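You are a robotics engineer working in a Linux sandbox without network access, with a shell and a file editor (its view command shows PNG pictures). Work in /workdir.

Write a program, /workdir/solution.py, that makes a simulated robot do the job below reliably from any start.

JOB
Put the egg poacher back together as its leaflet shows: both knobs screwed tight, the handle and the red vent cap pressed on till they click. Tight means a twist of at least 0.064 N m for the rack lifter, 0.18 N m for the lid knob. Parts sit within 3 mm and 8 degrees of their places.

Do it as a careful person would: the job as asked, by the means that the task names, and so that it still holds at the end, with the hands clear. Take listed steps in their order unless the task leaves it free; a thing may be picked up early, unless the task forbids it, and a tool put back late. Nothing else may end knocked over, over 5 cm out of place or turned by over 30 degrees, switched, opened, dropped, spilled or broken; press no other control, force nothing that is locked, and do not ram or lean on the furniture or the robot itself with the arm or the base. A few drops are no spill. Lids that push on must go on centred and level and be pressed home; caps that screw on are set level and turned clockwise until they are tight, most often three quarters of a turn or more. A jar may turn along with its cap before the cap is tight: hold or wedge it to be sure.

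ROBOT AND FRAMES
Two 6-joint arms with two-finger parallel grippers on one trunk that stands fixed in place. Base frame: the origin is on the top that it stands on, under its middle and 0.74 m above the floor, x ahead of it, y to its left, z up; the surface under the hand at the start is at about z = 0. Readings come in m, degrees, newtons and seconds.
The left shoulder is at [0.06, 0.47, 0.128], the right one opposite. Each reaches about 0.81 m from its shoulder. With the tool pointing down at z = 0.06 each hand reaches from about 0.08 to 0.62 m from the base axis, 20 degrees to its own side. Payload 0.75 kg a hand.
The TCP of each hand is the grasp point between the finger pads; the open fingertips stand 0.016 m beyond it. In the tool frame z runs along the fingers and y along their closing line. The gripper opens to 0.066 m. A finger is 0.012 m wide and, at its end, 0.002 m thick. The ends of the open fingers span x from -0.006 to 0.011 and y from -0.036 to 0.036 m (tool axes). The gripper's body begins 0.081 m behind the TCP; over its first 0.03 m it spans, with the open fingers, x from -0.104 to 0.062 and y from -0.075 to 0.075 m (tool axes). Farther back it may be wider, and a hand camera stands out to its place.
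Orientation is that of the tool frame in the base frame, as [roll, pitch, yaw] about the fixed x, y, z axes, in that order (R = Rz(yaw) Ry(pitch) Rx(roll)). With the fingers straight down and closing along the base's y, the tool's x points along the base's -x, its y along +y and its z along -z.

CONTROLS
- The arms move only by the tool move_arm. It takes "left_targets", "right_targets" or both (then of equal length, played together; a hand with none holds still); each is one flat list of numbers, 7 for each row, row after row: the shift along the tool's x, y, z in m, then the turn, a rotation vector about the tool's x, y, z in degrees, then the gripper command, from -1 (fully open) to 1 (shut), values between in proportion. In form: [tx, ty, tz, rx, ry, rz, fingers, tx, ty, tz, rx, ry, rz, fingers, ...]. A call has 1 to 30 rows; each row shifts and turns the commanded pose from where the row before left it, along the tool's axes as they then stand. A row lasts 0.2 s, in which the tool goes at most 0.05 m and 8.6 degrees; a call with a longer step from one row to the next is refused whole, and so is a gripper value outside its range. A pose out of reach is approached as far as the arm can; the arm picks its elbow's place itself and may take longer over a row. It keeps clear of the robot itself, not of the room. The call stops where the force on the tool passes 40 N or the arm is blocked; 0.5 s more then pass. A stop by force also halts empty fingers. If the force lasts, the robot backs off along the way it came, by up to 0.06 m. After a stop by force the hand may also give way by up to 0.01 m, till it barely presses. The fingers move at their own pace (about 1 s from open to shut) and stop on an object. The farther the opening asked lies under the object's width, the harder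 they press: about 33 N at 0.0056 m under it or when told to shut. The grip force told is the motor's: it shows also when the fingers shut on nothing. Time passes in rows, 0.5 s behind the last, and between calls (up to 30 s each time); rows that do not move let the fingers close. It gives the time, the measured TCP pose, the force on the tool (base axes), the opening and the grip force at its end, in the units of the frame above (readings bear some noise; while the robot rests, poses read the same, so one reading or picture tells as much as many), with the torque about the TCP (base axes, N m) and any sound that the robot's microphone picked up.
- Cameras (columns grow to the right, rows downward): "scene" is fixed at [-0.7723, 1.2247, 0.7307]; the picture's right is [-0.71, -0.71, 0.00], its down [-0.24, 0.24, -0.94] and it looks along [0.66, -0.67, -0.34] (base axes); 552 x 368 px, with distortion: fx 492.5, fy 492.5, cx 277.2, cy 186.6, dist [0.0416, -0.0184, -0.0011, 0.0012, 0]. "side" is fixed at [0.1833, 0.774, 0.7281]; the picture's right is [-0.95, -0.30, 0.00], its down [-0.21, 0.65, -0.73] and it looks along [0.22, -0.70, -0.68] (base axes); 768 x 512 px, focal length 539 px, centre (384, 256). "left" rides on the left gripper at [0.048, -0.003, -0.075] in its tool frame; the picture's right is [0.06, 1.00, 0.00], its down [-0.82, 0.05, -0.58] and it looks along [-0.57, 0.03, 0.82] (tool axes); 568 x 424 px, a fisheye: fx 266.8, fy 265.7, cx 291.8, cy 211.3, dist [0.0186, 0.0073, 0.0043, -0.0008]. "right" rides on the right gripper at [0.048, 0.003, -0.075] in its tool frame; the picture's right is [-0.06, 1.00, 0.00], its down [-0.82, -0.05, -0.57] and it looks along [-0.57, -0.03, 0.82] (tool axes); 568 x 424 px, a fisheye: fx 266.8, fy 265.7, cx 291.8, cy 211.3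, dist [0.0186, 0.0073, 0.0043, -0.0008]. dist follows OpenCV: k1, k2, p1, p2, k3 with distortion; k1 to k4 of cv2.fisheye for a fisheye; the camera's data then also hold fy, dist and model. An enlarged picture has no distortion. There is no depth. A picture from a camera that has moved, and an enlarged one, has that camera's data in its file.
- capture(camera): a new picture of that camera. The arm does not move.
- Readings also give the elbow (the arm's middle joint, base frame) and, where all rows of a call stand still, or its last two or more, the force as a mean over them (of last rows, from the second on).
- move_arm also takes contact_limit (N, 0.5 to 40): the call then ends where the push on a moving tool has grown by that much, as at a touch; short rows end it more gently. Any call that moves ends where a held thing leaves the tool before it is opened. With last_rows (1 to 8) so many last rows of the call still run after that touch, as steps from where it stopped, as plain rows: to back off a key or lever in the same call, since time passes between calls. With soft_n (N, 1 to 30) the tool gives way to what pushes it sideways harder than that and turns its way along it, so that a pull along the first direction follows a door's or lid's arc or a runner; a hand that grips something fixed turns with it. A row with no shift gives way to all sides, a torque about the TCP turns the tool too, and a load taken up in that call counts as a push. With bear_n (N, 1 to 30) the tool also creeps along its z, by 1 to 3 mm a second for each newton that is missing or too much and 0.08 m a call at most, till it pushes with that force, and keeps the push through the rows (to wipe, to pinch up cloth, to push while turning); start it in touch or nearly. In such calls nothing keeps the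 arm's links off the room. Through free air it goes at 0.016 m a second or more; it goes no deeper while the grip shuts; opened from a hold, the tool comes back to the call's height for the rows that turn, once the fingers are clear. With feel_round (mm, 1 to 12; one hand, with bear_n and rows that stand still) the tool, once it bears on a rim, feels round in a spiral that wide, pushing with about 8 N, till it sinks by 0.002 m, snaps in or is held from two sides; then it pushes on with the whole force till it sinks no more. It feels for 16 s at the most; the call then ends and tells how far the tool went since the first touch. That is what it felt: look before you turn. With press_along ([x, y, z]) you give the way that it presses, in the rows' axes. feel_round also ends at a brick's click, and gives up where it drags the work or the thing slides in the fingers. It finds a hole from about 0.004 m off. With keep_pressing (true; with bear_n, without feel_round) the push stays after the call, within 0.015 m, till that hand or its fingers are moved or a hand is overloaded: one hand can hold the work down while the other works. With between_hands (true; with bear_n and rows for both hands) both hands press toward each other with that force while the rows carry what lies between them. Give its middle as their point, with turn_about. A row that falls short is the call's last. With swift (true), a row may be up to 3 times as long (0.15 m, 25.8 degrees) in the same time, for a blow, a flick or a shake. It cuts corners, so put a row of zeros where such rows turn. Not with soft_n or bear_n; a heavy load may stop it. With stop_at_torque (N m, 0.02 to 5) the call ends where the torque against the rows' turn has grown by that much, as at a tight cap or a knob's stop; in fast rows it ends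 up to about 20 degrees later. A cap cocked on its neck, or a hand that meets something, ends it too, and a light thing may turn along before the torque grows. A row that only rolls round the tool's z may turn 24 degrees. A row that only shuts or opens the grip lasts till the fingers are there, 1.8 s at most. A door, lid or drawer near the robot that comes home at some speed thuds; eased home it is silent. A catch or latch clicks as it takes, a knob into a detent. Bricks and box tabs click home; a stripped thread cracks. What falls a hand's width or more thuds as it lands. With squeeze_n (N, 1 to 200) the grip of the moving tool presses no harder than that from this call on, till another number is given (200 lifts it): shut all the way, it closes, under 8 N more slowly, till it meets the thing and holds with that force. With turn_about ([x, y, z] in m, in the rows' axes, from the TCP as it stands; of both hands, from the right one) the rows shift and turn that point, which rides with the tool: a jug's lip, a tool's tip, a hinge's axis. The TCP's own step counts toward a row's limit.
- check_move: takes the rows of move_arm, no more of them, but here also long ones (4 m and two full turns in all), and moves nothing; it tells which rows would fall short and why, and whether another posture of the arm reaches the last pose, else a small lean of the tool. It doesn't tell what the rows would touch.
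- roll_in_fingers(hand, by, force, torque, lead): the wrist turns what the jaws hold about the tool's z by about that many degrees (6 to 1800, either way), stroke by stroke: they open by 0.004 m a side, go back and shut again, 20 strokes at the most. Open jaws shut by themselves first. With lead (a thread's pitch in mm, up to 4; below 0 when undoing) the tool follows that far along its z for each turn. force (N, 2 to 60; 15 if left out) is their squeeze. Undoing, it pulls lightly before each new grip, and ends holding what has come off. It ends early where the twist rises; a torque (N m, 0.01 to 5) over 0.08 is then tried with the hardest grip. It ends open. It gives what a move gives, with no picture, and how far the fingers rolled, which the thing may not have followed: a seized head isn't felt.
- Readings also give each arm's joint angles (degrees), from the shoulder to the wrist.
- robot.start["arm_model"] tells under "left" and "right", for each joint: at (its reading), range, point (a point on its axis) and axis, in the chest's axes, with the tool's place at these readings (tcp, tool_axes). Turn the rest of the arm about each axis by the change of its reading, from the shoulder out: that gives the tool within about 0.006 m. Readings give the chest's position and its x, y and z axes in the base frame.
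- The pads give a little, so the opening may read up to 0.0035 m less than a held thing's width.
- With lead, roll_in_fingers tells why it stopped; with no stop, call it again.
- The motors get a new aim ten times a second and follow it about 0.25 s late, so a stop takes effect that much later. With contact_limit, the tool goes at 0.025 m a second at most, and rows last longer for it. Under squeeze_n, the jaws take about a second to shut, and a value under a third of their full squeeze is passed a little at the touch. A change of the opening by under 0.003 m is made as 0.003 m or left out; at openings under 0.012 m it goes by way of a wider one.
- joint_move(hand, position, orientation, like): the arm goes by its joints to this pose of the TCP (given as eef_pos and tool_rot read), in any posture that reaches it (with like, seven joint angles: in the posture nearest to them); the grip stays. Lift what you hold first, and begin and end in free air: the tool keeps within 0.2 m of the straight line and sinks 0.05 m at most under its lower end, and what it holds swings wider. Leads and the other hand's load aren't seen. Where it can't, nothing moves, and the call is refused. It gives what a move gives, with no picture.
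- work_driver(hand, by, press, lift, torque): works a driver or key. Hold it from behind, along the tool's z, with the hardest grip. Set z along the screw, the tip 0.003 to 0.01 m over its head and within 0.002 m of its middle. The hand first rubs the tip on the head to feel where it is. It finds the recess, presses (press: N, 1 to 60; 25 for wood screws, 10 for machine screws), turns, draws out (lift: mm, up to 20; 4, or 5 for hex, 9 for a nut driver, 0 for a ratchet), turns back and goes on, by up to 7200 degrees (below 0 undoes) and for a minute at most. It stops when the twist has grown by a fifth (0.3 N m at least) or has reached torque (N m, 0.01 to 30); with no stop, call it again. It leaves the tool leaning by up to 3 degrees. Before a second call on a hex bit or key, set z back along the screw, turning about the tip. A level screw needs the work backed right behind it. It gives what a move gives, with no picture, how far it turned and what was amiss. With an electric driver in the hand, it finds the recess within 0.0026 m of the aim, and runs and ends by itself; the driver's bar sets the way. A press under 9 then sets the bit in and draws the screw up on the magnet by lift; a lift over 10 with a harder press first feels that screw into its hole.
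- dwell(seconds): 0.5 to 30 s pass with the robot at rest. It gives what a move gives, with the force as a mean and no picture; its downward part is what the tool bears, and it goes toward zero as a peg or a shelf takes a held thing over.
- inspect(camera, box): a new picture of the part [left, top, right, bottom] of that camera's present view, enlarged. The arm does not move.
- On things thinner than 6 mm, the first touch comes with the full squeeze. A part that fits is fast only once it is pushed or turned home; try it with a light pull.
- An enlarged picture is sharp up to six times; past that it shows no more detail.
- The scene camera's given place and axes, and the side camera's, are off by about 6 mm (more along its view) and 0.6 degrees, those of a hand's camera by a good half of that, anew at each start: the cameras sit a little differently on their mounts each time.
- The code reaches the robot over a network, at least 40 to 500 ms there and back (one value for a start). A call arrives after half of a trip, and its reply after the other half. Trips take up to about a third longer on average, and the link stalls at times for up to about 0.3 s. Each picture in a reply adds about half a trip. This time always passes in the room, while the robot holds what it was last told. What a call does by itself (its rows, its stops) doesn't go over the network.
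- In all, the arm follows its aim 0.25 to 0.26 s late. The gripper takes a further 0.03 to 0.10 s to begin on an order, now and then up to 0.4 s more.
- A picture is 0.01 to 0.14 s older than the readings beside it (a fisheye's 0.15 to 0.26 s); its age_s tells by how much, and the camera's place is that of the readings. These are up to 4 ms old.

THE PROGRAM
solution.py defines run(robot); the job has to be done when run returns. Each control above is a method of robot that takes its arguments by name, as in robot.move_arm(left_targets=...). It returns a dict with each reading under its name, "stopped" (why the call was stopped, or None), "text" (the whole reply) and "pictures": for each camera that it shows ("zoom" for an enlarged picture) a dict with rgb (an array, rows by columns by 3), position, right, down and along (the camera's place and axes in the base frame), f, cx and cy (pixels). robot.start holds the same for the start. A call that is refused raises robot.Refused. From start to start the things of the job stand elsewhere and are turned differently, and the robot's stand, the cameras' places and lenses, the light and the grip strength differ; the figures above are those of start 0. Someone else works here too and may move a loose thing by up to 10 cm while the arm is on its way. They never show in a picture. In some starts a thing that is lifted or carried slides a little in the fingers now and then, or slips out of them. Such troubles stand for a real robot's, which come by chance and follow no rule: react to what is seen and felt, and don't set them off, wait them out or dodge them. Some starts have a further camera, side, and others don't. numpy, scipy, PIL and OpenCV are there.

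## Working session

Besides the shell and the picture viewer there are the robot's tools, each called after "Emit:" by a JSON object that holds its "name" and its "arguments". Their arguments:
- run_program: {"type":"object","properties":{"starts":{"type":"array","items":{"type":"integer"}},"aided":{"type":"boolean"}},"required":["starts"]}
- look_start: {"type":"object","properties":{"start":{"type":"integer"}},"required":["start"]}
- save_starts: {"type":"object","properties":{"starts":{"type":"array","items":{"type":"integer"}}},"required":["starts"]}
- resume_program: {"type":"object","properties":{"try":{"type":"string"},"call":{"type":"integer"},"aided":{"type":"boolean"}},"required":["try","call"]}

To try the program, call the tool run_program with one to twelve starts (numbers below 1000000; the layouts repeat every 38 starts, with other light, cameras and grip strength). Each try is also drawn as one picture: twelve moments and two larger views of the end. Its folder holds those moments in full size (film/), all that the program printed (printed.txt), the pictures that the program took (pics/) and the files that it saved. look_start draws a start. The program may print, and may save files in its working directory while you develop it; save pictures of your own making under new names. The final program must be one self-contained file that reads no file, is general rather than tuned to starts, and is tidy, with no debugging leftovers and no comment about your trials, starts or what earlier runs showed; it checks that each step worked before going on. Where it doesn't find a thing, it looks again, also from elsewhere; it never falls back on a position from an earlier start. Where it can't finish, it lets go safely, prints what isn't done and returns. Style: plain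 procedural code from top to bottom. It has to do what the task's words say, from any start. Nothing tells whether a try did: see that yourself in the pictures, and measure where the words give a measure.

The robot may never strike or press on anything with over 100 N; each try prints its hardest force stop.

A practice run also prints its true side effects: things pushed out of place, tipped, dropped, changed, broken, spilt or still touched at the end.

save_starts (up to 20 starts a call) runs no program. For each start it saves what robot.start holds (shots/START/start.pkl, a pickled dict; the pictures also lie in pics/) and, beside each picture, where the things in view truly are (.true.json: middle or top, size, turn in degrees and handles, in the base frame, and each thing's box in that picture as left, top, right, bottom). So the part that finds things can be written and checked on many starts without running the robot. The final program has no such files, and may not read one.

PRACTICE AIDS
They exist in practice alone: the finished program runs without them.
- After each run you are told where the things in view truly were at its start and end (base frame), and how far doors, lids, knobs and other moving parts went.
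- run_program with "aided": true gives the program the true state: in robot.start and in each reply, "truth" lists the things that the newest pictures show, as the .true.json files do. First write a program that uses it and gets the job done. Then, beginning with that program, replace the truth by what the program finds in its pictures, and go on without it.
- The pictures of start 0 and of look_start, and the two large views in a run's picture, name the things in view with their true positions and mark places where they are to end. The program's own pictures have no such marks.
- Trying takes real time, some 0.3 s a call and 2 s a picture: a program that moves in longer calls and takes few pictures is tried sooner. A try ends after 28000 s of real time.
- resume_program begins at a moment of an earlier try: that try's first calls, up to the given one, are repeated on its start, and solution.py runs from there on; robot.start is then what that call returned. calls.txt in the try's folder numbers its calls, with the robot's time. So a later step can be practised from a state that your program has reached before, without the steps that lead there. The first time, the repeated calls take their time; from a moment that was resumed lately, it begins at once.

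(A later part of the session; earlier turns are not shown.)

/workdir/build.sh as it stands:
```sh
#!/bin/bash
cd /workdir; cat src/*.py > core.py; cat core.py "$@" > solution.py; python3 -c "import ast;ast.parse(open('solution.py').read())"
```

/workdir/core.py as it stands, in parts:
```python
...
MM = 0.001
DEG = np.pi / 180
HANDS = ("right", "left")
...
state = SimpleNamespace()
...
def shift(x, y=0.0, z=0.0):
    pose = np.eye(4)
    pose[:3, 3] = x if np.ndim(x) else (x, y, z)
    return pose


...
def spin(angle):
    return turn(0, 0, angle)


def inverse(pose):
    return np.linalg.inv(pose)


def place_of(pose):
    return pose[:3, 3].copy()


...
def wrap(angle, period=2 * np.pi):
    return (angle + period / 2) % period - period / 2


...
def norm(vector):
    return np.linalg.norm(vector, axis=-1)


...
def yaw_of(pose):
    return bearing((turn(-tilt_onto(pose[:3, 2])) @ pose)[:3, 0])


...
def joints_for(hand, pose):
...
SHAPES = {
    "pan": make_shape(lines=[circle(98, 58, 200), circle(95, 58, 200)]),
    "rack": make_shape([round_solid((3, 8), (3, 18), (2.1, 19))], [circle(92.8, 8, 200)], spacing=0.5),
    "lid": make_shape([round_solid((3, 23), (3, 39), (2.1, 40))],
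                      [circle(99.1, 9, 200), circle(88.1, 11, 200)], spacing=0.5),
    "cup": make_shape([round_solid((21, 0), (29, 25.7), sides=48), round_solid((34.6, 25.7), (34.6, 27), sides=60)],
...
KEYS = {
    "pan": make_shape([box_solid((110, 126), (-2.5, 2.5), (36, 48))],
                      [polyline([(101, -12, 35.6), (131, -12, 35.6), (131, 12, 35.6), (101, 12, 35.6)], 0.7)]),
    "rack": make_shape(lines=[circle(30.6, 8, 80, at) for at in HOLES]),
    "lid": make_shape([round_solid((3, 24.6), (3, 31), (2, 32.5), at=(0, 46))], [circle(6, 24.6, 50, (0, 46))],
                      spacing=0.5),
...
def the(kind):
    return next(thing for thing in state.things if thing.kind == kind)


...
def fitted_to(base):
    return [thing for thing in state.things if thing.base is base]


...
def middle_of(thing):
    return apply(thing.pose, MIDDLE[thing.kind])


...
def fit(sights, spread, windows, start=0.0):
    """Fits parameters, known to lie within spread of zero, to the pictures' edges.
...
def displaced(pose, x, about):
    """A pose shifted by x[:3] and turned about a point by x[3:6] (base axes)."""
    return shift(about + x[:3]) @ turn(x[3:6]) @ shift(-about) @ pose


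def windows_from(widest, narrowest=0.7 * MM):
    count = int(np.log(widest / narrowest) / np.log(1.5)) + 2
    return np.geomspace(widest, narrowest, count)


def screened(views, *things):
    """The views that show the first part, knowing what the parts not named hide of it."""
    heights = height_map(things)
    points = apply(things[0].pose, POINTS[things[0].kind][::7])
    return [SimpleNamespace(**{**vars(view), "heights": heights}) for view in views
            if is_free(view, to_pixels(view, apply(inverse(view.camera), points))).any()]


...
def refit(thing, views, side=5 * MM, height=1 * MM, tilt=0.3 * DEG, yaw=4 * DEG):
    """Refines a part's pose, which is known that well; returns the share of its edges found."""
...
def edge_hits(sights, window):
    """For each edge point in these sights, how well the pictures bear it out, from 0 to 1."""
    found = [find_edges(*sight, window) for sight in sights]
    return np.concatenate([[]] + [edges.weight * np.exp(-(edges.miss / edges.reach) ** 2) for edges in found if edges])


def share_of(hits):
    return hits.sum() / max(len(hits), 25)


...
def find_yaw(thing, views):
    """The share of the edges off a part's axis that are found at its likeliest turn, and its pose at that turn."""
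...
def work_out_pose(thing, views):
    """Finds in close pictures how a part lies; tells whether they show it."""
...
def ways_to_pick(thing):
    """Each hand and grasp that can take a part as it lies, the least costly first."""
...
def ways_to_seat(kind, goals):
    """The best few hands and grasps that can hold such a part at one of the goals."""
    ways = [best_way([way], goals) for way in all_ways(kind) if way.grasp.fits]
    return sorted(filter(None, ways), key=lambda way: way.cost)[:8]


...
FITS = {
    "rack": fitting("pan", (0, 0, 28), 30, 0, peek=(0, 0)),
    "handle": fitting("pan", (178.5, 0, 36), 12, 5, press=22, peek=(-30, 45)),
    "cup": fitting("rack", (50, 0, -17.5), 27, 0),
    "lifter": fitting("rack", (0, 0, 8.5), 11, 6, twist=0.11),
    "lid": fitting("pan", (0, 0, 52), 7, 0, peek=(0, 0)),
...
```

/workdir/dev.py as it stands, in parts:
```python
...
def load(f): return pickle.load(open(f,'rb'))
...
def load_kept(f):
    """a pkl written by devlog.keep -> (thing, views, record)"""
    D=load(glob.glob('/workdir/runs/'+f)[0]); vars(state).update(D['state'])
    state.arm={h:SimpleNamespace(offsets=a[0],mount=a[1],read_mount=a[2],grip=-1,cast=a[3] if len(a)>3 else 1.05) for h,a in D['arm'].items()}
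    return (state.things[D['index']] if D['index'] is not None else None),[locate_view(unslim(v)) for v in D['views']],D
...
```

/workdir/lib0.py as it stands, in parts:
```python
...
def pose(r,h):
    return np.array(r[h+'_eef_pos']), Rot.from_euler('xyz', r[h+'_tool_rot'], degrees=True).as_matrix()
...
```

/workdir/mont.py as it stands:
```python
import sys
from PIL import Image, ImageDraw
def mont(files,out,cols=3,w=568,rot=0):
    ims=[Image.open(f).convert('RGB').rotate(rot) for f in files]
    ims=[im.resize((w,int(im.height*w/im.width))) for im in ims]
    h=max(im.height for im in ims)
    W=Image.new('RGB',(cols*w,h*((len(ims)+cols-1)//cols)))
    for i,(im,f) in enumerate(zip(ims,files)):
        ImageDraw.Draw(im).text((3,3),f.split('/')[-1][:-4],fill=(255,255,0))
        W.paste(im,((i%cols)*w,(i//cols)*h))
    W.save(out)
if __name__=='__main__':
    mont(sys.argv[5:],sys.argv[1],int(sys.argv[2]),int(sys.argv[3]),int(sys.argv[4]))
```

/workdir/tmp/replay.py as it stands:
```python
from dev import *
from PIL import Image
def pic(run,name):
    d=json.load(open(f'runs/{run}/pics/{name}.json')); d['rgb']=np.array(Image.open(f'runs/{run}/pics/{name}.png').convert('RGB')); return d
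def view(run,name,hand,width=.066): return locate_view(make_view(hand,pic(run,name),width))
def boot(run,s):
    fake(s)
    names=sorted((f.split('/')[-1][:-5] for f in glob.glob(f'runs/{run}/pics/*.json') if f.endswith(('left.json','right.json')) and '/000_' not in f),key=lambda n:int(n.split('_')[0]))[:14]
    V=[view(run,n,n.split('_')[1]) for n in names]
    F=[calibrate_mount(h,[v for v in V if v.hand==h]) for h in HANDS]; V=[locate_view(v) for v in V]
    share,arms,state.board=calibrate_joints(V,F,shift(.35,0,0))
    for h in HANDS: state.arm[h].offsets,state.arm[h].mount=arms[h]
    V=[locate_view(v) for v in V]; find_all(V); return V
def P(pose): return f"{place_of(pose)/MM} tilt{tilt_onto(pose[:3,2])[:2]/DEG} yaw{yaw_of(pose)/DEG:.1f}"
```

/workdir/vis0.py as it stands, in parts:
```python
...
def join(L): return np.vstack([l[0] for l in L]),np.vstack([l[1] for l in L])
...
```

View /workdir/tmp/a.png

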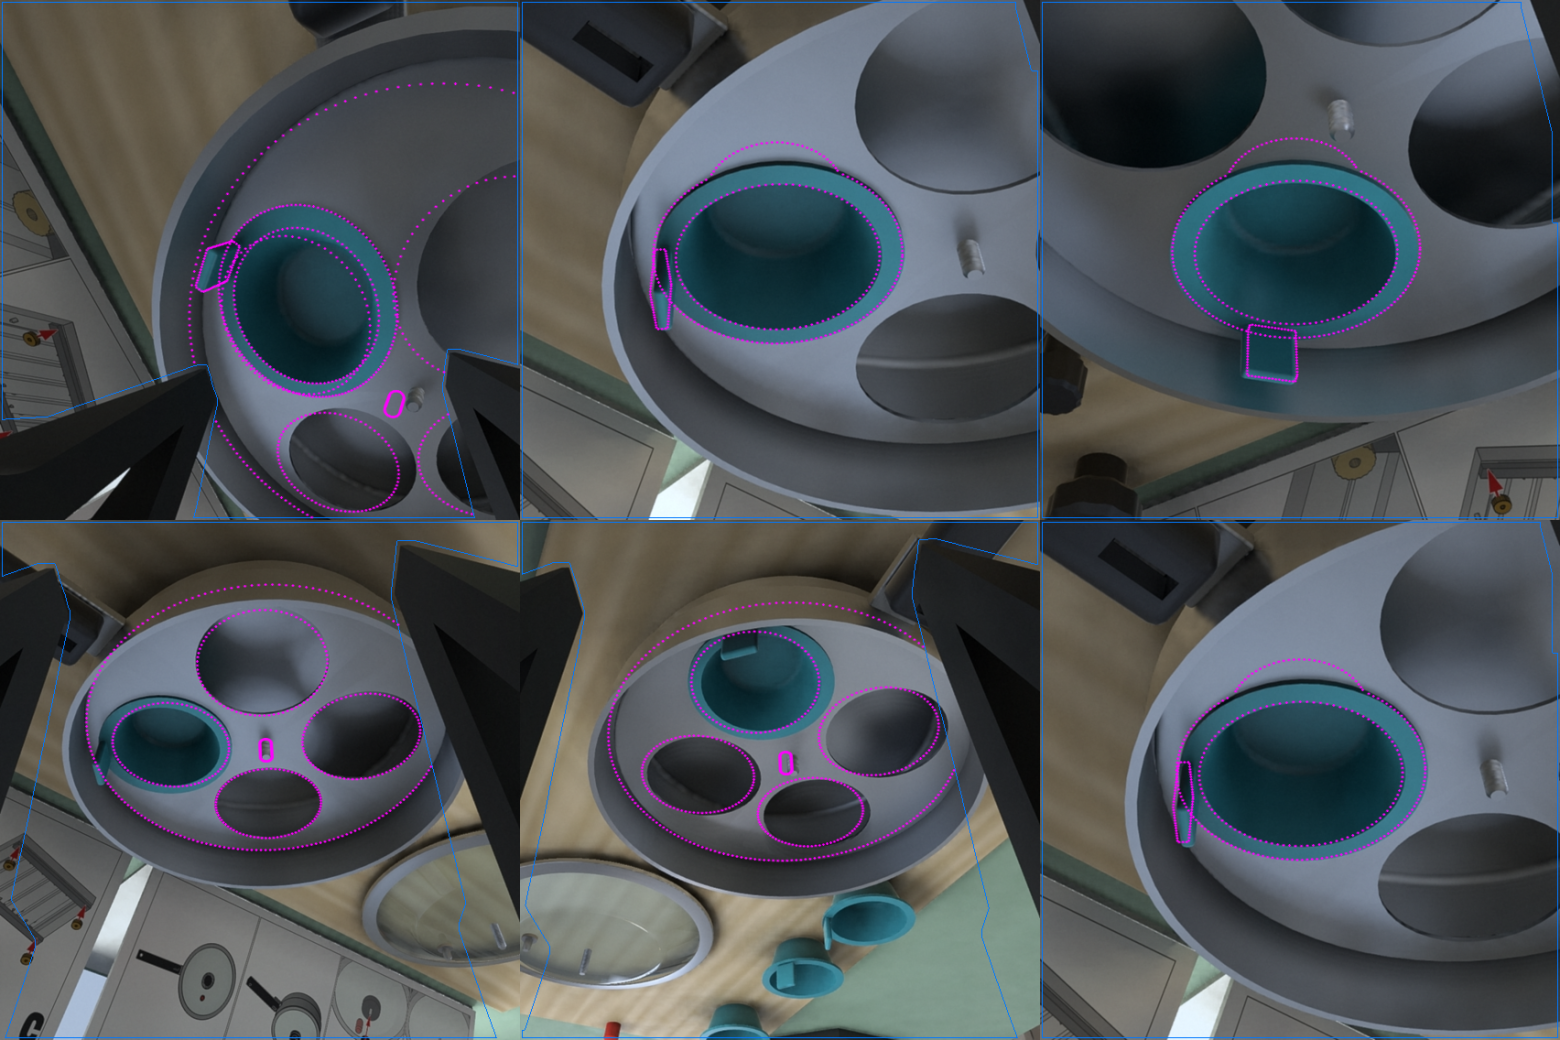

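```bash
cd /workdir && cat > tmp/r37c.py <<'EOF'
import sys; sys.path.insert(0,'/workdir/tmp')
from replay import *
R='045_start37'; vars(state).update(load('tmp/st37.pkl'))
print({h:(state.arm[h].offsets/DEG).round(1) for h in HANDS})
V=lambda *ns:[view(R,f'{n:03d}_zoom','right') for n in ns]
pan,rack,handle=the('pan'),the('rack'),the('handle')
pan.pose=shift(.370,-.022,.012)@spin(-91*DEG)
rack.pose=pan.pose@FITS['rack'].seat; rack.base=pan
handle.pose=pan.pose@FITS['handle'].seat; handle.base=pan
p0=pan.pose.copy(); ims=[]
for n in (170,174,245,249,288,314,320,323,329,333,339,343,360,365,370,374,385,389):
    v=V(n); best=None
    for dx in (-8,-4,0,4):
      for dy in (-4,0,4):
        rack.pose=shift(dx*MM,dy*MM,0)@p0@FITS['rack'].seat; pan.pose=shift(dx*MM,dy*MM,0)@p0
        s=refit(rack,v,side=3*MM,height=.01*MM,tilt=.01*DEG)
        if not best or s>best[0]: best=(s,rack.pose)
    print(n,f'{best[0]:.2f}',P(best[1]),'cam',place_of(v[0].camera)/MM,'q',(joints_for('right',v[0].tool)/DEG).round())
EOF
./py tmp/r37c.py; grep -E "calibration" runs/046_start37/log.txt
```

```text
{'right': array([-0.9, -0.3,  0. ,  2.7,  2.1, -0.6]), 'left': array([-0.6, -0. , -0.1,  1.8,  2.5, -1.1])}
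170 0.68 [374.32 -20.49  40.  ] tilt[0. 0.] yaw-91.1 cam [ 261.3  -196.87  254.11] q [54. 17. 81.  0. 81. -7.]
174 0.68 [375.71 -23.68  40.  ] tilt[0. 0.] yaw-91.0 cam [169.24  41.18 252.88] q [73. 45. 38. -0. 96. 88.]
245 0.63 [374.21 -19.36  40.  ] tilt[0. 0.] yaw-90.0 cam [ 269.27 -192.66  252.91] q [53. 19. 79. -0. 82. -6.]
249 0.58 [376.21 -22.73  40.  ] tilt[0. 0.] yaw-90.2 cam [179.44  34.25 249.4 ] q [71. 44. 40. -0. 95. 86.]
288 0.30 [373.29 -22.04  40.  ] tilt[-0.  0.] yaw-90.1 cam [ 337.77 -116.28  191.94] q [ 57.  38.  62. -15.  74. -17.]
314 0.47 [365.57 -22.15  40.  ] tilt[ 0. -0.] yaw-90.9 cam [341.68 -90.93 180.18] q [ 59.  44.  56. -16.  76. -18.]
320 0.59 [366.1  -21.44  40.  ] tilt[ 0. -0.] yaw-90.4 cam [ 266.12 -188.17  235.69] q [52. 19. 82.  0. 78.  7.]
323 0.66 [367.06 -25.21  40.  ] tilt[-0. -0.] yaw-90.7 cam [245.21  34.48 229.16] q [65. 48. 38. -0. 94. 95.]
329 0.50 [366.5  -21.65  40.  ] tilt[ 0. -0.] yaw-90.2 cam [ 228.59 -159.05  248.39] q [59. 20. 79.  0. 82. 14.]
333 0.56 [362.64 -21.43  40.  ] tilt[ 0. -0.] yaw-90.4 cam [ 468.97 -199.64  250.68] q [ 39.  41.  45.   0.  94. -81.]
339 0.67 [364.36 -20.73  40.  ] tilt[ 0. -0.] yaw-90.4 cam [ 357.67 -230.66  244.98] q [ 44.  24.  73.  -0.  84. -47.]
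343 0.61 [367.28 -24.36  40.  ] tilt[-0. -0.] yaw-91.0 cam [160.57  40.79 255.71] q [73. 44. 39. -0. 96. 89.]
360 0.64 [364.88 -20.98  40.  ] tilt[ 0. -0.] yaw-90.4 cam [ 306.33 -225.78  251.41] q [ 48.  18.  80.   0.  82. -28.]
365 0.59 [367.34 -24.51  40.  ] tilt[0. 0.] yaw-90.9 cam [164.12  38.72 252.86] q [73. 44. 40. -0. 96. 88.]
370 0.63 [366.16 -21.1   40.  ] tilt[ 0. -0.] yaw-90.5 cam [ 268.99 -186.73  226.11] q [52. 21. 82.  0. 78.  7.]
374 0.65 [367.12 -25.4   40.  ] tilt[-0. -0.] yaw-90.7 cam [246.03  37.34 229.56] q [65. 48. 37. -0. 94. 95.]
385 0.61 [367.48 -24.49  40.  ] tilt[ 0. -0.] yaw-91.1 cam [162.82  38.85 250.64] q [73. 44. 40. -0. 95. 88.]
389 0.60 [366.26 -21.13  40.  ] tilt[ 0. -0.] yaw-90.9 cam [ 269.01 -183.29  222.87] q [52. 22. 81.  0. 79.  7.]
[72] calibration 0.92 {'right': [-0.9, -0.4, 0.1, 2.7, 2.1, -0.6], 'left': [-0.6, 0.1, -0.3, 1.8, 2.5, -1.1]} [341.8  16.5   0. ] tilt[0. 0.] yaw0.0 cast [1.02, 0.99]
```

```bash
cd /workdir && cat > tmp/r36.py <<'EOF'
import sys; sys.path.insert(0,'/workdir/tmp')
from replay import *
R='045_start36'; boot(R,36)
print({h:(state.arm[h].offsets/DEG).round(1) for h in HANDS})
for t in state.things: print(t.kind,P(t.pose))
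pickle.dump({k:v for k,v in vars(state).items() if k not in('robot','reply')},open('tmp/st36.pkl','wb'))
EOF
./py tmp/r36.py; P=runs/045_start36/pics; L=$(ls $P/*zoom.png | sed 's/.*\///' | sort -n | awk -v P=$P '{print P"/"$1}' | sed -n 22,85p); python3 mont.py tmp/a.png 10 190 0 $L
```

```text
{'right': array([ 0. ,  0.1, -0.4, -0.7,  0.4,  2.2]), 'left': array([-0.8, -0.3,  0.1,  0.6, -1.6,  2.5])}
pan [407.31  12.34  12.46] tilt[-0.11 -0.25] yaw-90.3
lid [413.93 248.18  11.67] tilt[ 0.09 -0.11] yaw0.4
rack [ 319.45 -339.54   12.22] tilt[-0.55 -0.2 ] yaw-0.1
cup [237.54 110.08   9.76] tilt[-0.09 -0.3 ] yaw24.8
cup [237.11   7.76   9.69] tilt[ 0.2 -0.2] yaw-11.6
cup [238.05 212.67   9.28] tilt[-0.53 -0.32] yaw-34.6
cup [158.29 348.93   2.17] tilt[ 0.03 -0.11] yaw92.8
cap [295.18 442.52  11.27] tilt[0.   0.06] yaw2.0
handle [ 505.67 -287.73   12.92] tilt[0.16 0.06] yaw104.7
guard [115.17  80.    -1.57] tilt[ 0.02 -0.22] yaw-1.3
knob [ 349.63 -171.87   11.12] tilt[-0.02 -0.04] yaw4.7
lifter [ 399.25 -190.51   12.32] tilt[-0.04 -0.04] yaw0.5
```

View /workdir/tmp/a.png

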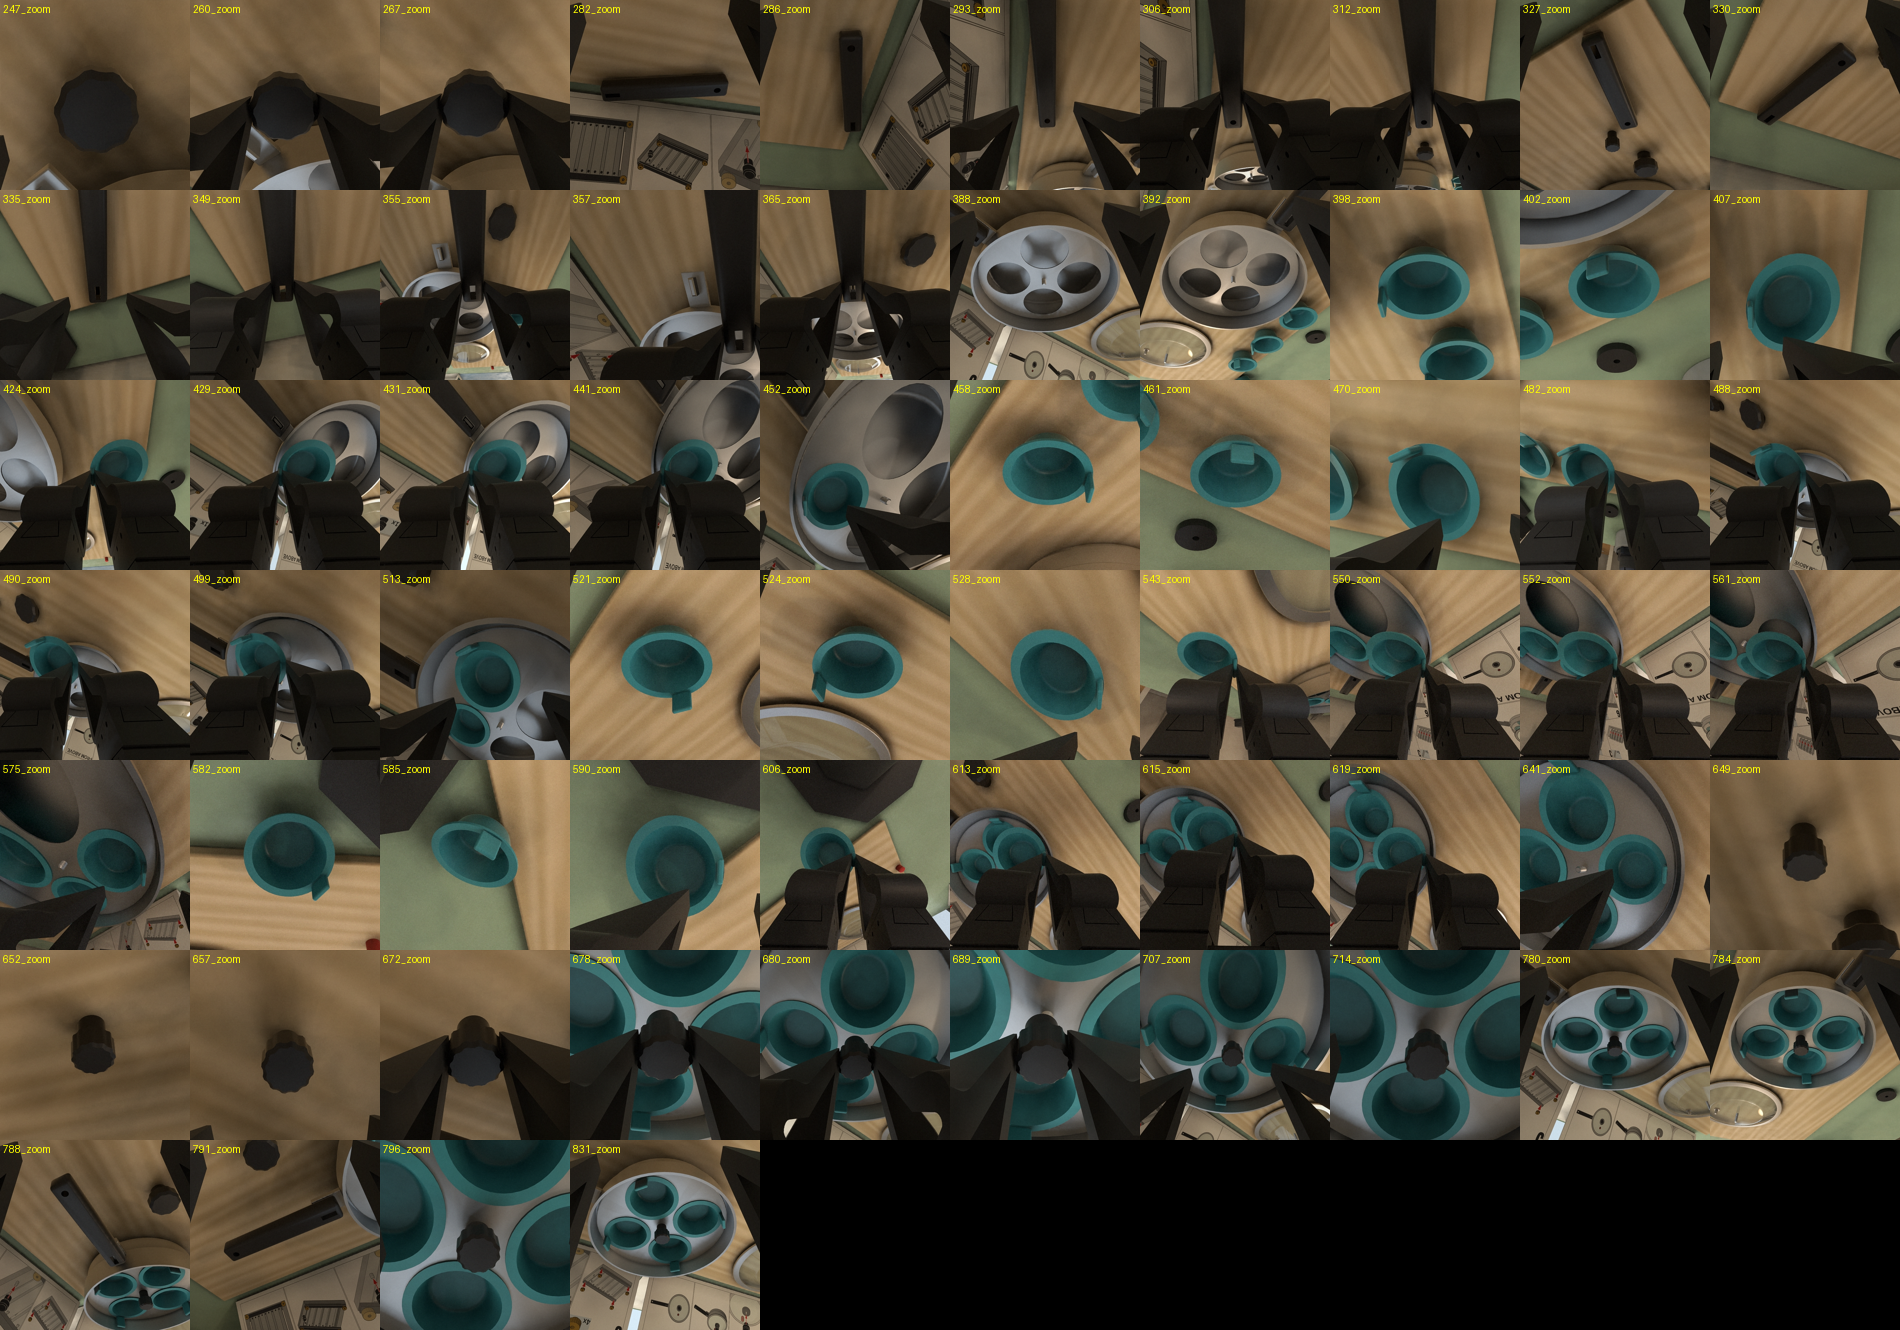

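```bash
cd /workdir && cat > tmp/cupyaw.py <<'EOF'
from dev import *
from multiprocessing import Pool
def one(f):
    thing,views,D=load_kept(f[5:])
    if 'tilt' not in D['k'] or not D['truth']: return None
    T=[t for t in D['truth'] if t['name'].split()[-1]=='cup']; Rk=[t for t in D['truth'] if t['name'].split()[-1]=='rack']
    if not T or not Rk: return None
    m=middle_of(thing); tr=min(T,key=lambda t:norm(np.array(t['centre'])-m))
    seat=yaw_of(thing.pose)/DEG; rack=yaw_of(the('rack').pose)/DEG
    true=wrap(tr['yaw']-Rk[0]['yaw']-45,90); rerr=wrap(rack-Rk[0]['yaw'],90)
    s=refit(thing,views,**D['k']); a=wrap(yaw_of(thing.pose)/DEG-seat,360)
    sh,p=find_yaw(thing,views); b=wrap(yaw_of(p)/DEG-seat,360)
    return f[5:-12],state.grasp.width/MM,true,a,b,sh,rerr,s
if __name__=='__main__':
    fs=sorted(f for a in sys.argv[1:] for f in glob.glob('runs/'+a))
    with Pool(2) as p: R=[r for r in p.map(one,fs,1) if r]
    for r in R:
        if abs(r[2])>2.5 or abs(r[3]-r[2])>2.5 or abs(r[4]-r[2])>2.5 or r[1]>3: print('%s w%.0f true%5.1f refit%5.1f find%5.1f (%.2f) rackerr%5.1f share%.2f'%r)
    A=np.array([r[1:] for r in R]); print(len(A))
    for w in (3,6):
        B=A[abs(A[:,0]-w)<.1]; print(w,len(B),'true',np.percentile(abs(B[:,1]),[50,90,100]),'refit err',np.percentile(abs(B[:,2]-B[:,1]),[50,90,100]),'find err',np.percentile(abs(B[:,3]-B[:,1]),[50,90,100]))
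EOF
./py tmp/cupyaw.py '044_*/*fit_cup.pkl' '046_*/*fit_cup.pkl' '040_*/*fit_cup.pkl' '035_*/*fit_cup.pkl'; nproc
```

```text
035_start16/034 w6 true  2.0 refit  2.4 find  2.5 (0.82) rackerr -0.2 share0.84
035_start16/045 w6 true -2.0 refit -1.5 find -1.5 (0.64) rackerr -0.5 share0.84
035_start16/054 w6 true -2.0 refit -0.5 find -0.5 (0.83) rackerr -1.0 share0.88
035_start16/063 w3 true  1.0 refit -2.4 find -2.6 (0.66) rackerr -1.0 share0.87
035_start19/069 w6 true -1.0 refit -0.1 find -0.1 (0.81) rackerr  0.7 share0.86
035_start19/084 w6 true -4.0 refit -1.3 find -1.3 (0.80) rackerr  0.1 share0.88
035_start19/093 w3 true  2.0 refit  0.4 find -5.5 (0.69) rackerr  0.1 share0.80
035_start8/034 w6 true  3.0 refit  2.5 find  2.5 (0.70) rackerr  0.2 share0.92
035_start8/043 w6 true -2.0 refit -0.6 find -0.5 (0.81) rackerr  0.3 share0.86
035_start9/039 w3 true  1.0 refit -1.3 find -1.5 (0.84) rackerr  0.3 share0.83
035_start9/048 w3 true  1.0 refit  1.5 find -2.7 (0.84) rackerr -0.1 share0.86
035_start9/057 w3 true  1.0 refit  3.0 find -1.9 (0.86) rackerr  0.6 share0.87
035_start9/066 w3 true  0.0 refit -4.5 find -4.6 (0.75) rackerr -0.2 share0.85
040_start12/043 w6 true -2.0 refit -0.3 find -0.3 (0.88) rackerr  0.1 share0.84
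040_start12/061 w3 true  0.0 refit -3.0 find  4.6 (0.76) rackerr  0.2 share0.87
040_start13/034 w6 true  2.0 refit  2.7 find  2.9 (0.90) rackerr  0.6 share0.88
040_start19/034 w6 true -1.0 refit -0.2 find -0.2 (0.84) rackerr  0.4 share0.87
040_start19/043 w6 true -2.0 refit -0.2 find -0.1 (0.86) rackerr  0.1 share0.87
040_start19/063 w3 true  3.0 refit  3.2 find  3.4 (0.80) rackerr -0.0 share0.85
040_start19/072 w3 true -1.0 refit -4.5 find -5.3 (0.68) rackerr  0.1 share0.86
040_start3/043 w6 true  1.0 refit  2.0 find  2.0 (0.87) rackerr -0.4 share0.90
044_start38/034 w6 true -1.0 refit -0.2 find -0.2 (0.79) rackerr  0.8 share0.86
044_start38/043 w3 true  3.0 refit  4.1 find  4.3 (0.81) rackerr -0.1 share0.86
044_start42/034 w3 true  1.0 refit  3.2 find  4.1 (0.76) rackerr  0.4 share0.85
044_start42/043 w6 true  4.0 refit  4.4 find  0.0 (0.74) rackerr  1.1 share0.84
044_start42/065 w3 true -1.0 refit -0.9 find  7.2 (0.57) rackerr -0.7 share0.82
044_start45/043 w6 true  0.0 refit  1.1 find  1.1 (0.85) rackerr  0.4 share0.83
044_start45/061 w6 true -2.0 refit  1.2 find  1.3 (0.69) rackerr  0.3 share0.86
044_start48/052 w3 true  0.0 refit  1.8 find  3.7 (0.82) rackerr  0.1 share0.89
044_start48/070 w3 true  1.0 refit  1.5 find  7.5 (0.66) rackerr  0.1 share0.84
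044_start52/039 w6 true -2.0 refit -0.8 find -0.8 (0.78) rackerr  1.1 share0.88
044_start59/034 w6 true -1.0 refit -0.5 find -0.5 (0.84) rackerr  0.5 share0.84
044_start59/043 w6 true -1.0 refit  1.4 find  1.4 (0.78) rackerr -0.3 share0.82
044_start59/061 w3 true -1.0 refit -2.8 find -3.9 (0.77) rackerr  0.1 share0.89
044_start62/054 w3 true  0.0 refit  2.4 find -3.2 (0.78) rackerr -0.5 share0.88
044_start62/063 w6 true  0.0 refit  0.1 find  0.1 (0.80) rackerr -0.6 share0.86
044_start64/050 w6 true -1.0 refit -0.1 find -0.1 (0.82) rackerr  1.3 share0.88
046_start29/043 w6 true -1.0 refit  0.3 find  0.3 (0.85) rackerr  0.7 share0.83
046_start29/052 w3 true  0.0 refit  1.9 find -6.1 (0.73) rackerr  0.8 share0.82
046_start37/034 w6 true -1.0 refit -0.0 find -0.0 (0.83) rackerr  0.2 share0.83
046_start37/043 w6 true -2.0 refit -0.0 find -0.0 (0.81) rackerr -0.2 share0.84
046_start37/061 w3 true  0.0 refit  5.3 find  5.4 (0.68) rackerr -0.2 share0.86
81
3 57 true [1. 2. 3.] refit err [1.13 2.37 5.29] find err [1.24 4.59 8.17]
6 24 true [2.  2.7 4. ] refit err [0.98 2.25 3.19] find err [1.06 2.6  3.99]
2
```

```bash
cd /workdir && paste <(ls runs/045_start36/pics/*zoom.png | sed 's/.*\///' | sort -n) <(grep inspect runs/045_start36/calls.txt) | sed -n 46,86p | awk '{printf "%s:%s ",$1,$2}'; P=runs/045_start36/pics; python3 mont.py tmp/a.png 3 520 0 $P/{482,499,513,641,780,831}_zoom.png; echo "def run(robot): pass" > solution.py
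```

```text
452_zoom.png:409 458_zoom.png:415 461_zoom.png:418 470_zoom.png:426 482_zoom.png:438 488_zoom.png:444 490_zoom.png:446 499_zoom.png:454 513_zoom.png:468 521_zoom.png:475 524_zoom.png:478 528_zoom.png:482 543_zoom.png:497 550_zoom.png:503 552_zoom.png:505 561_zoom.png:514 575_zoom.png:528 582_zoom.png:534 585_zoom.png:537 590_zoom.png:542 606_zoom.png:558 613_zoom.png:564 615_zoom.png:566 619_zoom.png:570 641_zoom.png:592 649_zoom.png:599 652_zoom.png:602 657_zoom.png:607 672_zoom.png:622 678_zoom.png:628 680_zoom.png:630 689_zoom.png:638 707_zoom.png:656 714_zoom.png:663 780_zoom.png:726 784_zoom.png:730 788_zoom.png:734 791_zoom.png:737 796_zoom.png:742 831_zoom.png:776 835_zoom.png:780 
```

View /workdir/tmp/a.png

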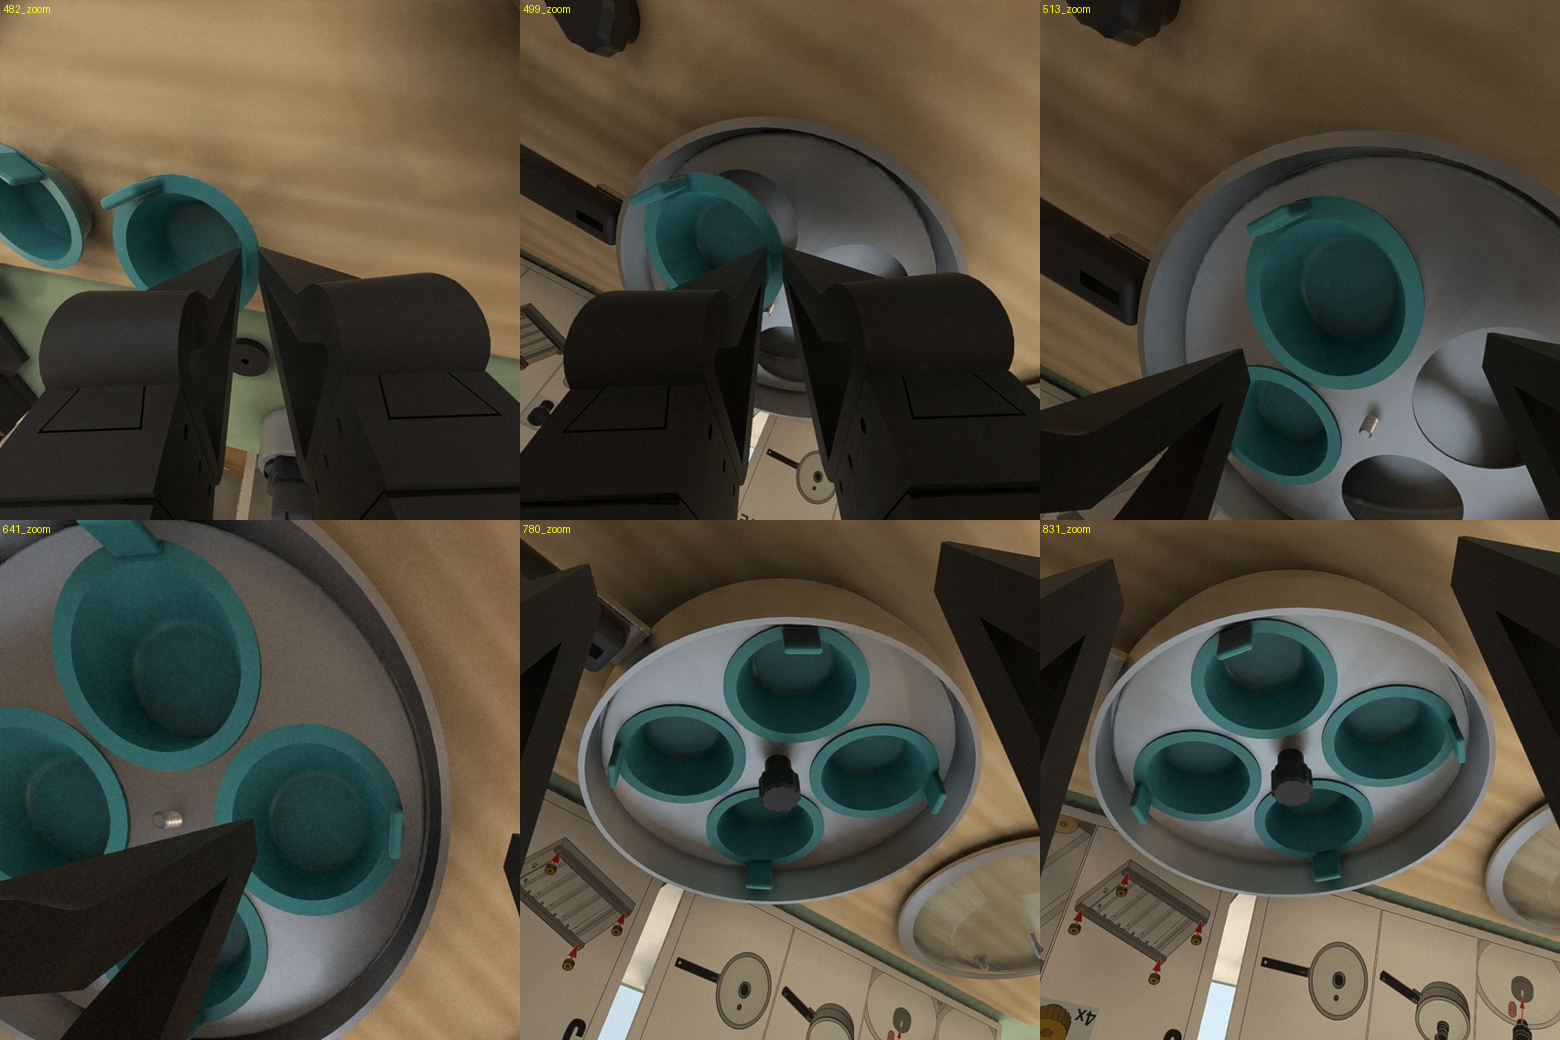

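Emit:
{"name": "resume_program", "arguments": {"try": "045_start36", "call": 726}}

```text
start 36: the program ran to its end; ended at 1005 s after 0 calls; force stops 0; side effects: none; picture: runs/055_start36/film.png
truly, at the start (base frame, m): poacher pan middle [0.405, -0.001, 0.041], turned -90.0 degrees; poacher rack middle [0.319, -0.337, 0.022], turned 9.0 degrees; poaching cup middle [0.153, 0.35, 0.027], turned -41.0 degrees; poaching cup middle [0.235, 0.213, 0.034], turned -125.0 degrees; poaching cup middle [0.235, 0.111, 0.034], turned -65.0 degrees; poaching cup middle [0.235, 0.009, 0.034], turned -100.0 degrees; poacher lid middle [0.41, 0.25, 0.032], turned -90.0 degrees; finger guard middle [0.113, 0.08, 0.004], turned -146.0 degrees; rack lifter middle [0.398, -0.187, 0.024], turned 61.0 degrees; lid knob middle [0.348, -0.169, 0.027], turned -90.0 degrees; vent cap middle [0.291, 0.445, 0.02], turned 167.0 degrees; poacher handle middle [0.504, -0.283, 0.021], turned 104.0 degrees; poacher board middle [0.35, 0.015, 0.006], turned -90.0 degrees; grease filter leaflet middle [0.644, -0.205, 0.133], turned -90.0 degrees; egg poacher leaflet middle [0.644, 0.235, 0.133], turned -90.0 degrees
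truly, at the end (base frame, m): poacher pan middle [0.398, -0.05, 0.041], turned -93.0 degrees; poacher rack middle [0.399, -0.033, 0.05], turned -10.0 degrees; poaching cup middle [0.369, 0.01, 0.047], turned 34.0 degrees; poaching cup middle [0.442, -0.003, 0.047], turned -55.0 degrees; poaching cup middle [0.356, -0.062, 0.047], turned 132.0 degrees; poaching cup middle [0.429, -0.076, 0.047], turned -145.0 degrees; poacher lid middle [0.41, 0.25, 0.032], turned -90.0 degrees; finger guard middle [0.113, 0.08, 0.004], turned -146.0 degrees; rack lifter middle [0.399, -0.033, 0.061], turned 77.0 degrees; lid knob middle [0.303, -0.18, 0.027], turned -96.0 degrees; vent cap middle [0.291, 0.445, 0.02], turned 168.0 degrees; poacher handle middle [0.388, -0.213, 0.057], turned -94.0 degrees; poacher board middle [0.35, 0.015, 0.006], turned -90.0 degrees; egg poacher leaflet middle [0.644, 0.235, 0.133], turned -90.0 degrees; grease filter leaflet middle [0.644, -0.205, 0.133], turned -90.0 degrees
```

Emit:
{"name": "resume_program", "arguments": {"try": "045_start36", "call": 468}}

```text
start 36: the program ran to its end; ended at 635 s after 0 calls; force stops 0; side effects: none; picture: runs/056_start36/film.png
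truly, at the start (base frame, m): poacher pan middle [0.405, -0.001, 0.041], turned -90.0 degrees; poacher rack middle [0.319, -0.337, 0.022], turned 9.0 degrees; poaching cup middle [0.153, 0.35, 0.027], turned -41.0 degrees; poaching cup middle [0.235, 0.213, 0.034], turned -125.0 degrees; poaching cup middle [0.235, 0.111, 0.034], turned -65.0 degrees; poaching cup middle [0.235, 0.009, 0.034], turned -100.0 degrees; poacher lid middle [0.41, 0.25, 0.032], turned -90.0 degrees; finger guard middle [0.113, 0.08, 0.004], turned -146.0 degrees; rack lifter middle [0.398, -0.187, 0.024], turned 61.0 degrees; lid knob middle [0.348, -0.169, 0.027], turned -90.0 degrees; vent cap middle [0.291, 0.445, 0.02], turned 167.0 degrees; poacher handle middle [0.504, -0.283, 0.021], turned 104.0 degrees; poacher board middle [0.35, 0.015, 0.006], turned -90.0 degrees; grease filter leaflet middle [0.644, -0.205, 0.133], turned -90.0 degrees; egg poacher leaflet middle [0.644, 0.235, 0.133], turned -90.0 degrees
truly, at the end (base frame, m): poacher pan middle [0.397, -0.054, 0.041], turned -93.0 degrees; poacher rack middle [0.398, -0.038, 0.05], turned -3.0 degrees; poaching cup middle [0.153, 0.35, 0.027], turned -41.0 degrees; poaching cup middle [0.235, 0.213, 0.034], turned -125.0 degrees; poaching cup middle [0.36, -0.073, 0.047], turned 137.0 degrees; poaching cup middle [0.431, -0.077, 0.047], turned -138.0 degrees; poacher lid middle [0.41, 0.25, 0.032], turned -90.0 degrees; finger guard middle [0.113, 0.08, 0.004], turned -146.0 degrees; rack lifter middle [0.315, -0.258, 0.024], turned 59.0 degrees; lid knob middle [0.303, -0.18, 0.027], turned -96.0 degrees; vent cap middle [0.291, 0.445, 0.02], turned 168.0 degrees; poacher handle middle [0.388, -0.217, 0.057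], turned -93.0 degrees; poacher board middle [0.35, 0.015, 0.006], turned -90.0 degrees; grease filter leaflet middle [0.644, -0.205, 0.133], turned -90.0 degrees; egg poacher leaflet middle [0.644, 0.235, 0.133], turned -90.0 degrees
```

```bash
cd /workdir && ./build.sh && cat > tmp/seated.py <<'EOF'
from dev import *
for f in sorted(glob.glob('runs/044_*/*exam_rack.pkl')):
    thing,views,D=load_kept(f[5:])
    cups=[c for c in fitted_to(thing) if c.kind=='cup']
    if len(cups)<4 or done.get(f[:16]) if 'done' in dir() else len(cups)<4: continue
    done=dict([(f[:16],1)])
    out=[]
    for c in cups:
        W=[w for w in ways_to_pick(c) if w.grasp.fits]
        tab=[w for w in W if w.grasp.width<4*MM]
        free=[w for w in ways_to_seat('cup',[c.pose]) if w.grasp.width<4*MM]
        out.append(f"all{len(W)} tab{len(tab)}"+(f"({tab[0].hand[0]}{tab[0].cost:.0f})" if tab else '')+f" free{len(free)}"+(f"({free[0].hand[0]}{free[0].cost:.0f})" if free else ''))
    print(f[5:16],(place_of(thing.pose)/MM).round(),' | '.join(out))
EOF
./py tmp/seated.py
```

```text
044_start38 [376. -30.  42.] all0 tab0 free4(r0) | all6 tab6(r16) free8(r1) | all0 tab0 free3(l1) | all4 tab4(l15) free8(r1)
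044_start40 [377. -28.  43.] all0 tab0 free4(r0) | all2 tab2(r16) free8(r1) | all1 tab1(l16) free3(l1) | all18 tab18(r15) free8(r1)
044_start42 [378. -30.  41.] all0 tab0 free4(r0) | all1 tab1(r16) free8(r1) | all1 tab1(l17) free3(l1) | all19 tab19(r15) free8(r1)
044_start45 [354.  -7.  41.] all0 tab0 free4(r0) | all0 tab0 free8(r1) | all0 tab0 free5(l1) | all0 tab0 free8(l1)
044_start48 [373. -29.  41.] all0 tab0 free4(r0) | all0 tab0 free8(r1) | all0 tab0 free3(l2) | all4 tab4(l15) free8(r1)
044_start52 [376. -23.  41.] all5 tab5(r16) free8(r1) | all0 tab0 free4(r0) | all0 tab0 free3(l1) | all15 tab15(r15) free8(r1)
044_start55 [371. -24.  42.] all0 tab0 free8(r1) | all0 tab0 free4(r0) | all0 tab0 free3(l1) | all0 tab0 free8(r1)
044_start59 [368. -26.  41.] all2 tab2(r16) free8(r1) | all0 tab0 free4(r0) | all3 tab3(l15) free3(l1) | all0 tab0 free8(r1)
044_start62 [386. -38.  43.] all4 tab4(r15) free4(r0) | all0 tab0 free8(r1) | all0 tab0 free3(l2) | all0 tab0 free8(r0)
044_start64 [365. -17.  42.] all0 tab0 free8(r1) | all0 tab0 free4(r0) | all0 tab0 free4(l1) | all4 tab4(l15) free8(r1)
```

```bash
cd /workdir && cat > tmp/cupyaw2.py <<'EOF'
from dev import *
from multiprocessing import Pool
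def measure(cup,views,slack,starts):
    shown=screened(views,cup); about=middle_of(cup)
    def trial(t):
        pose=cup.pose@spin(t*DEG)
        def sights(x):
            moved=displaced(pose,x,about)
            seen=[shift(*off)@inverse(v.camera)@moved for v,off in zip(shown,x[6:].reshape(-1,2))]
            return [(v,s,at) for s in (SHAPES['cup'],KEYS['cup']) for v,at in zip(shown,seen)]
        x,_=fit(sights,[1*MM,1*MM,1*MM,.5*DEG,.5*DEG,4*DEG]+[slack*MM]*2*len(shown),windows_from(4*MM))
        return share_of(edge_hits(sights(x)[len(shown):],.8*MM)),t+x[5]/DEG
    return max(map(trial,starts))
def one(f):
    rack,views,D=load_kept(f[5:])
    cups=[c for c in fitted_to(rack) if c.kind=='cup']
    if len(cups)<4 or not D['truth']: return []
    T=[t for t in D['truth'] if t['name'].split()[-1]=='cup']; Rk=[t for t in D['truth'] if t['name'].split()[-1]=='rack']
    if len(T)<4 or not Rk: return []
    work_out_pose(rack,views); out=[]
    for c in cups:
        tr=min(T,key=lambda t:norm(np.array(t['centre'])-middle_of(c)))
        true=wrap(tr['yaw']-Rk[0]['yaw']-45,90)
        rel=lambda y: wrap(y-yaw_of(rack.pose)/DEG-45,90)
        y0=yaw_of(c.pose)/DEG
        a=rel(yaw_of(find_yaw(c,views)[1])/DEG)
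        m=[measure(c,views,s,(-6,0,6)) for s in (.5,2)]
        out.append((f[5:20],true,rel(y0),a,rel(y0+m[0][1]),rel(y0+m[1][1]),m[1][0],wrap(yaw_of(rack.pose)/DEG-Rk[0]['yaw'],90)))
    return out
if __name__=='__main__':
    fs=sorted(f for a in sys.argv[1:] for f in glob.glob('runs/'+a))
    with Pool(2) as p: R=[r for rs in p.map(one,fs,1) for r in rs]
    A=np.array([r[1:] for r in R]); print(len(A))
    for k,n in enumerate(['belief','find_yaw','slack.5','slack2']): print(n,np.percentile(abs(A[:,k+1]-A[:,0]),[50,90,100]),'bias',np.mean(A[:,k+1]-A[:,0]).round(2))
    print('share',np.percentile(A[:,5],[0,10,50]),'rack err',np.percentile(abs(A[:,6]),[50,90,100]),'true',np.percentile(abs(A[:,0]),[50,90,100]))
    for r in R:
        if abs(r[5]-r[1])>2.5 or abs(r[1])>3.5: print(r[0],np.array(r[1:]))
EOF
time ./py tmp/cupyaw2.py '044_*/*exam_rack.pkl' '040_*/*exam_rack.pkl' '035_*/*exam_rack.pkl'
```

```text
124
belief [1.48 3.03 5.47] bias 0.16
find_yaw [ 1.    2.55 37.86] bias -0.12
slack.5 [1.03 2.27 3.5 ] bias 0.04
slack2 [0.94 2.24 3.61] bias 0.02
share [0.46 0.65 0.77] rack err [0.53 1.07 1.53] true [1. 3. 5.]
035_start19/114 [-4.   -1.28 -4.38 -4.39 -3.98  0.79 -0.34]
035_start8/073_ [4.   0.54 4.32 4.19 4.07 0.78 0.11]
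040_start13/078 [ 1.    2.68 -1.65 -1.84 -2.24  0.75  0.79]
040_start19/088 [5.   3.19 3.83 3.69 3.64 0.73 1.42]
040_start3/089_ [ 1.   -0.33 -1.6  -1.64 -1.73  0.79  0.4 ]
044_start40/078 [ 0.    1.21 -3.51 -3.42 -3.43  0.85  0.67]
044_start42/077 [1.   3.24 3.44 3.56 3.65 0.81 0.12]
044_start42/077 [4.   1.91 4.3  3.98 3.96 0.9  0.12]
044_start42/082 [ 0.    3.24  3.46  3.5   3.61  0.85 -0.49]
044_start52/078 [-1.   -2.16 -3.4  -3.52 -3.58  0.66  0.36]
044_start59/073 [-3.   -0.47  0.12  0.12  0.12  0.83 -0.43]
044_start62/084 [ 0.   -2.63  3.1   2.91  2.58  0.85 -0.4 ]
real	0m53.133s
user	1m41.799s
sys	0m0.396s
```

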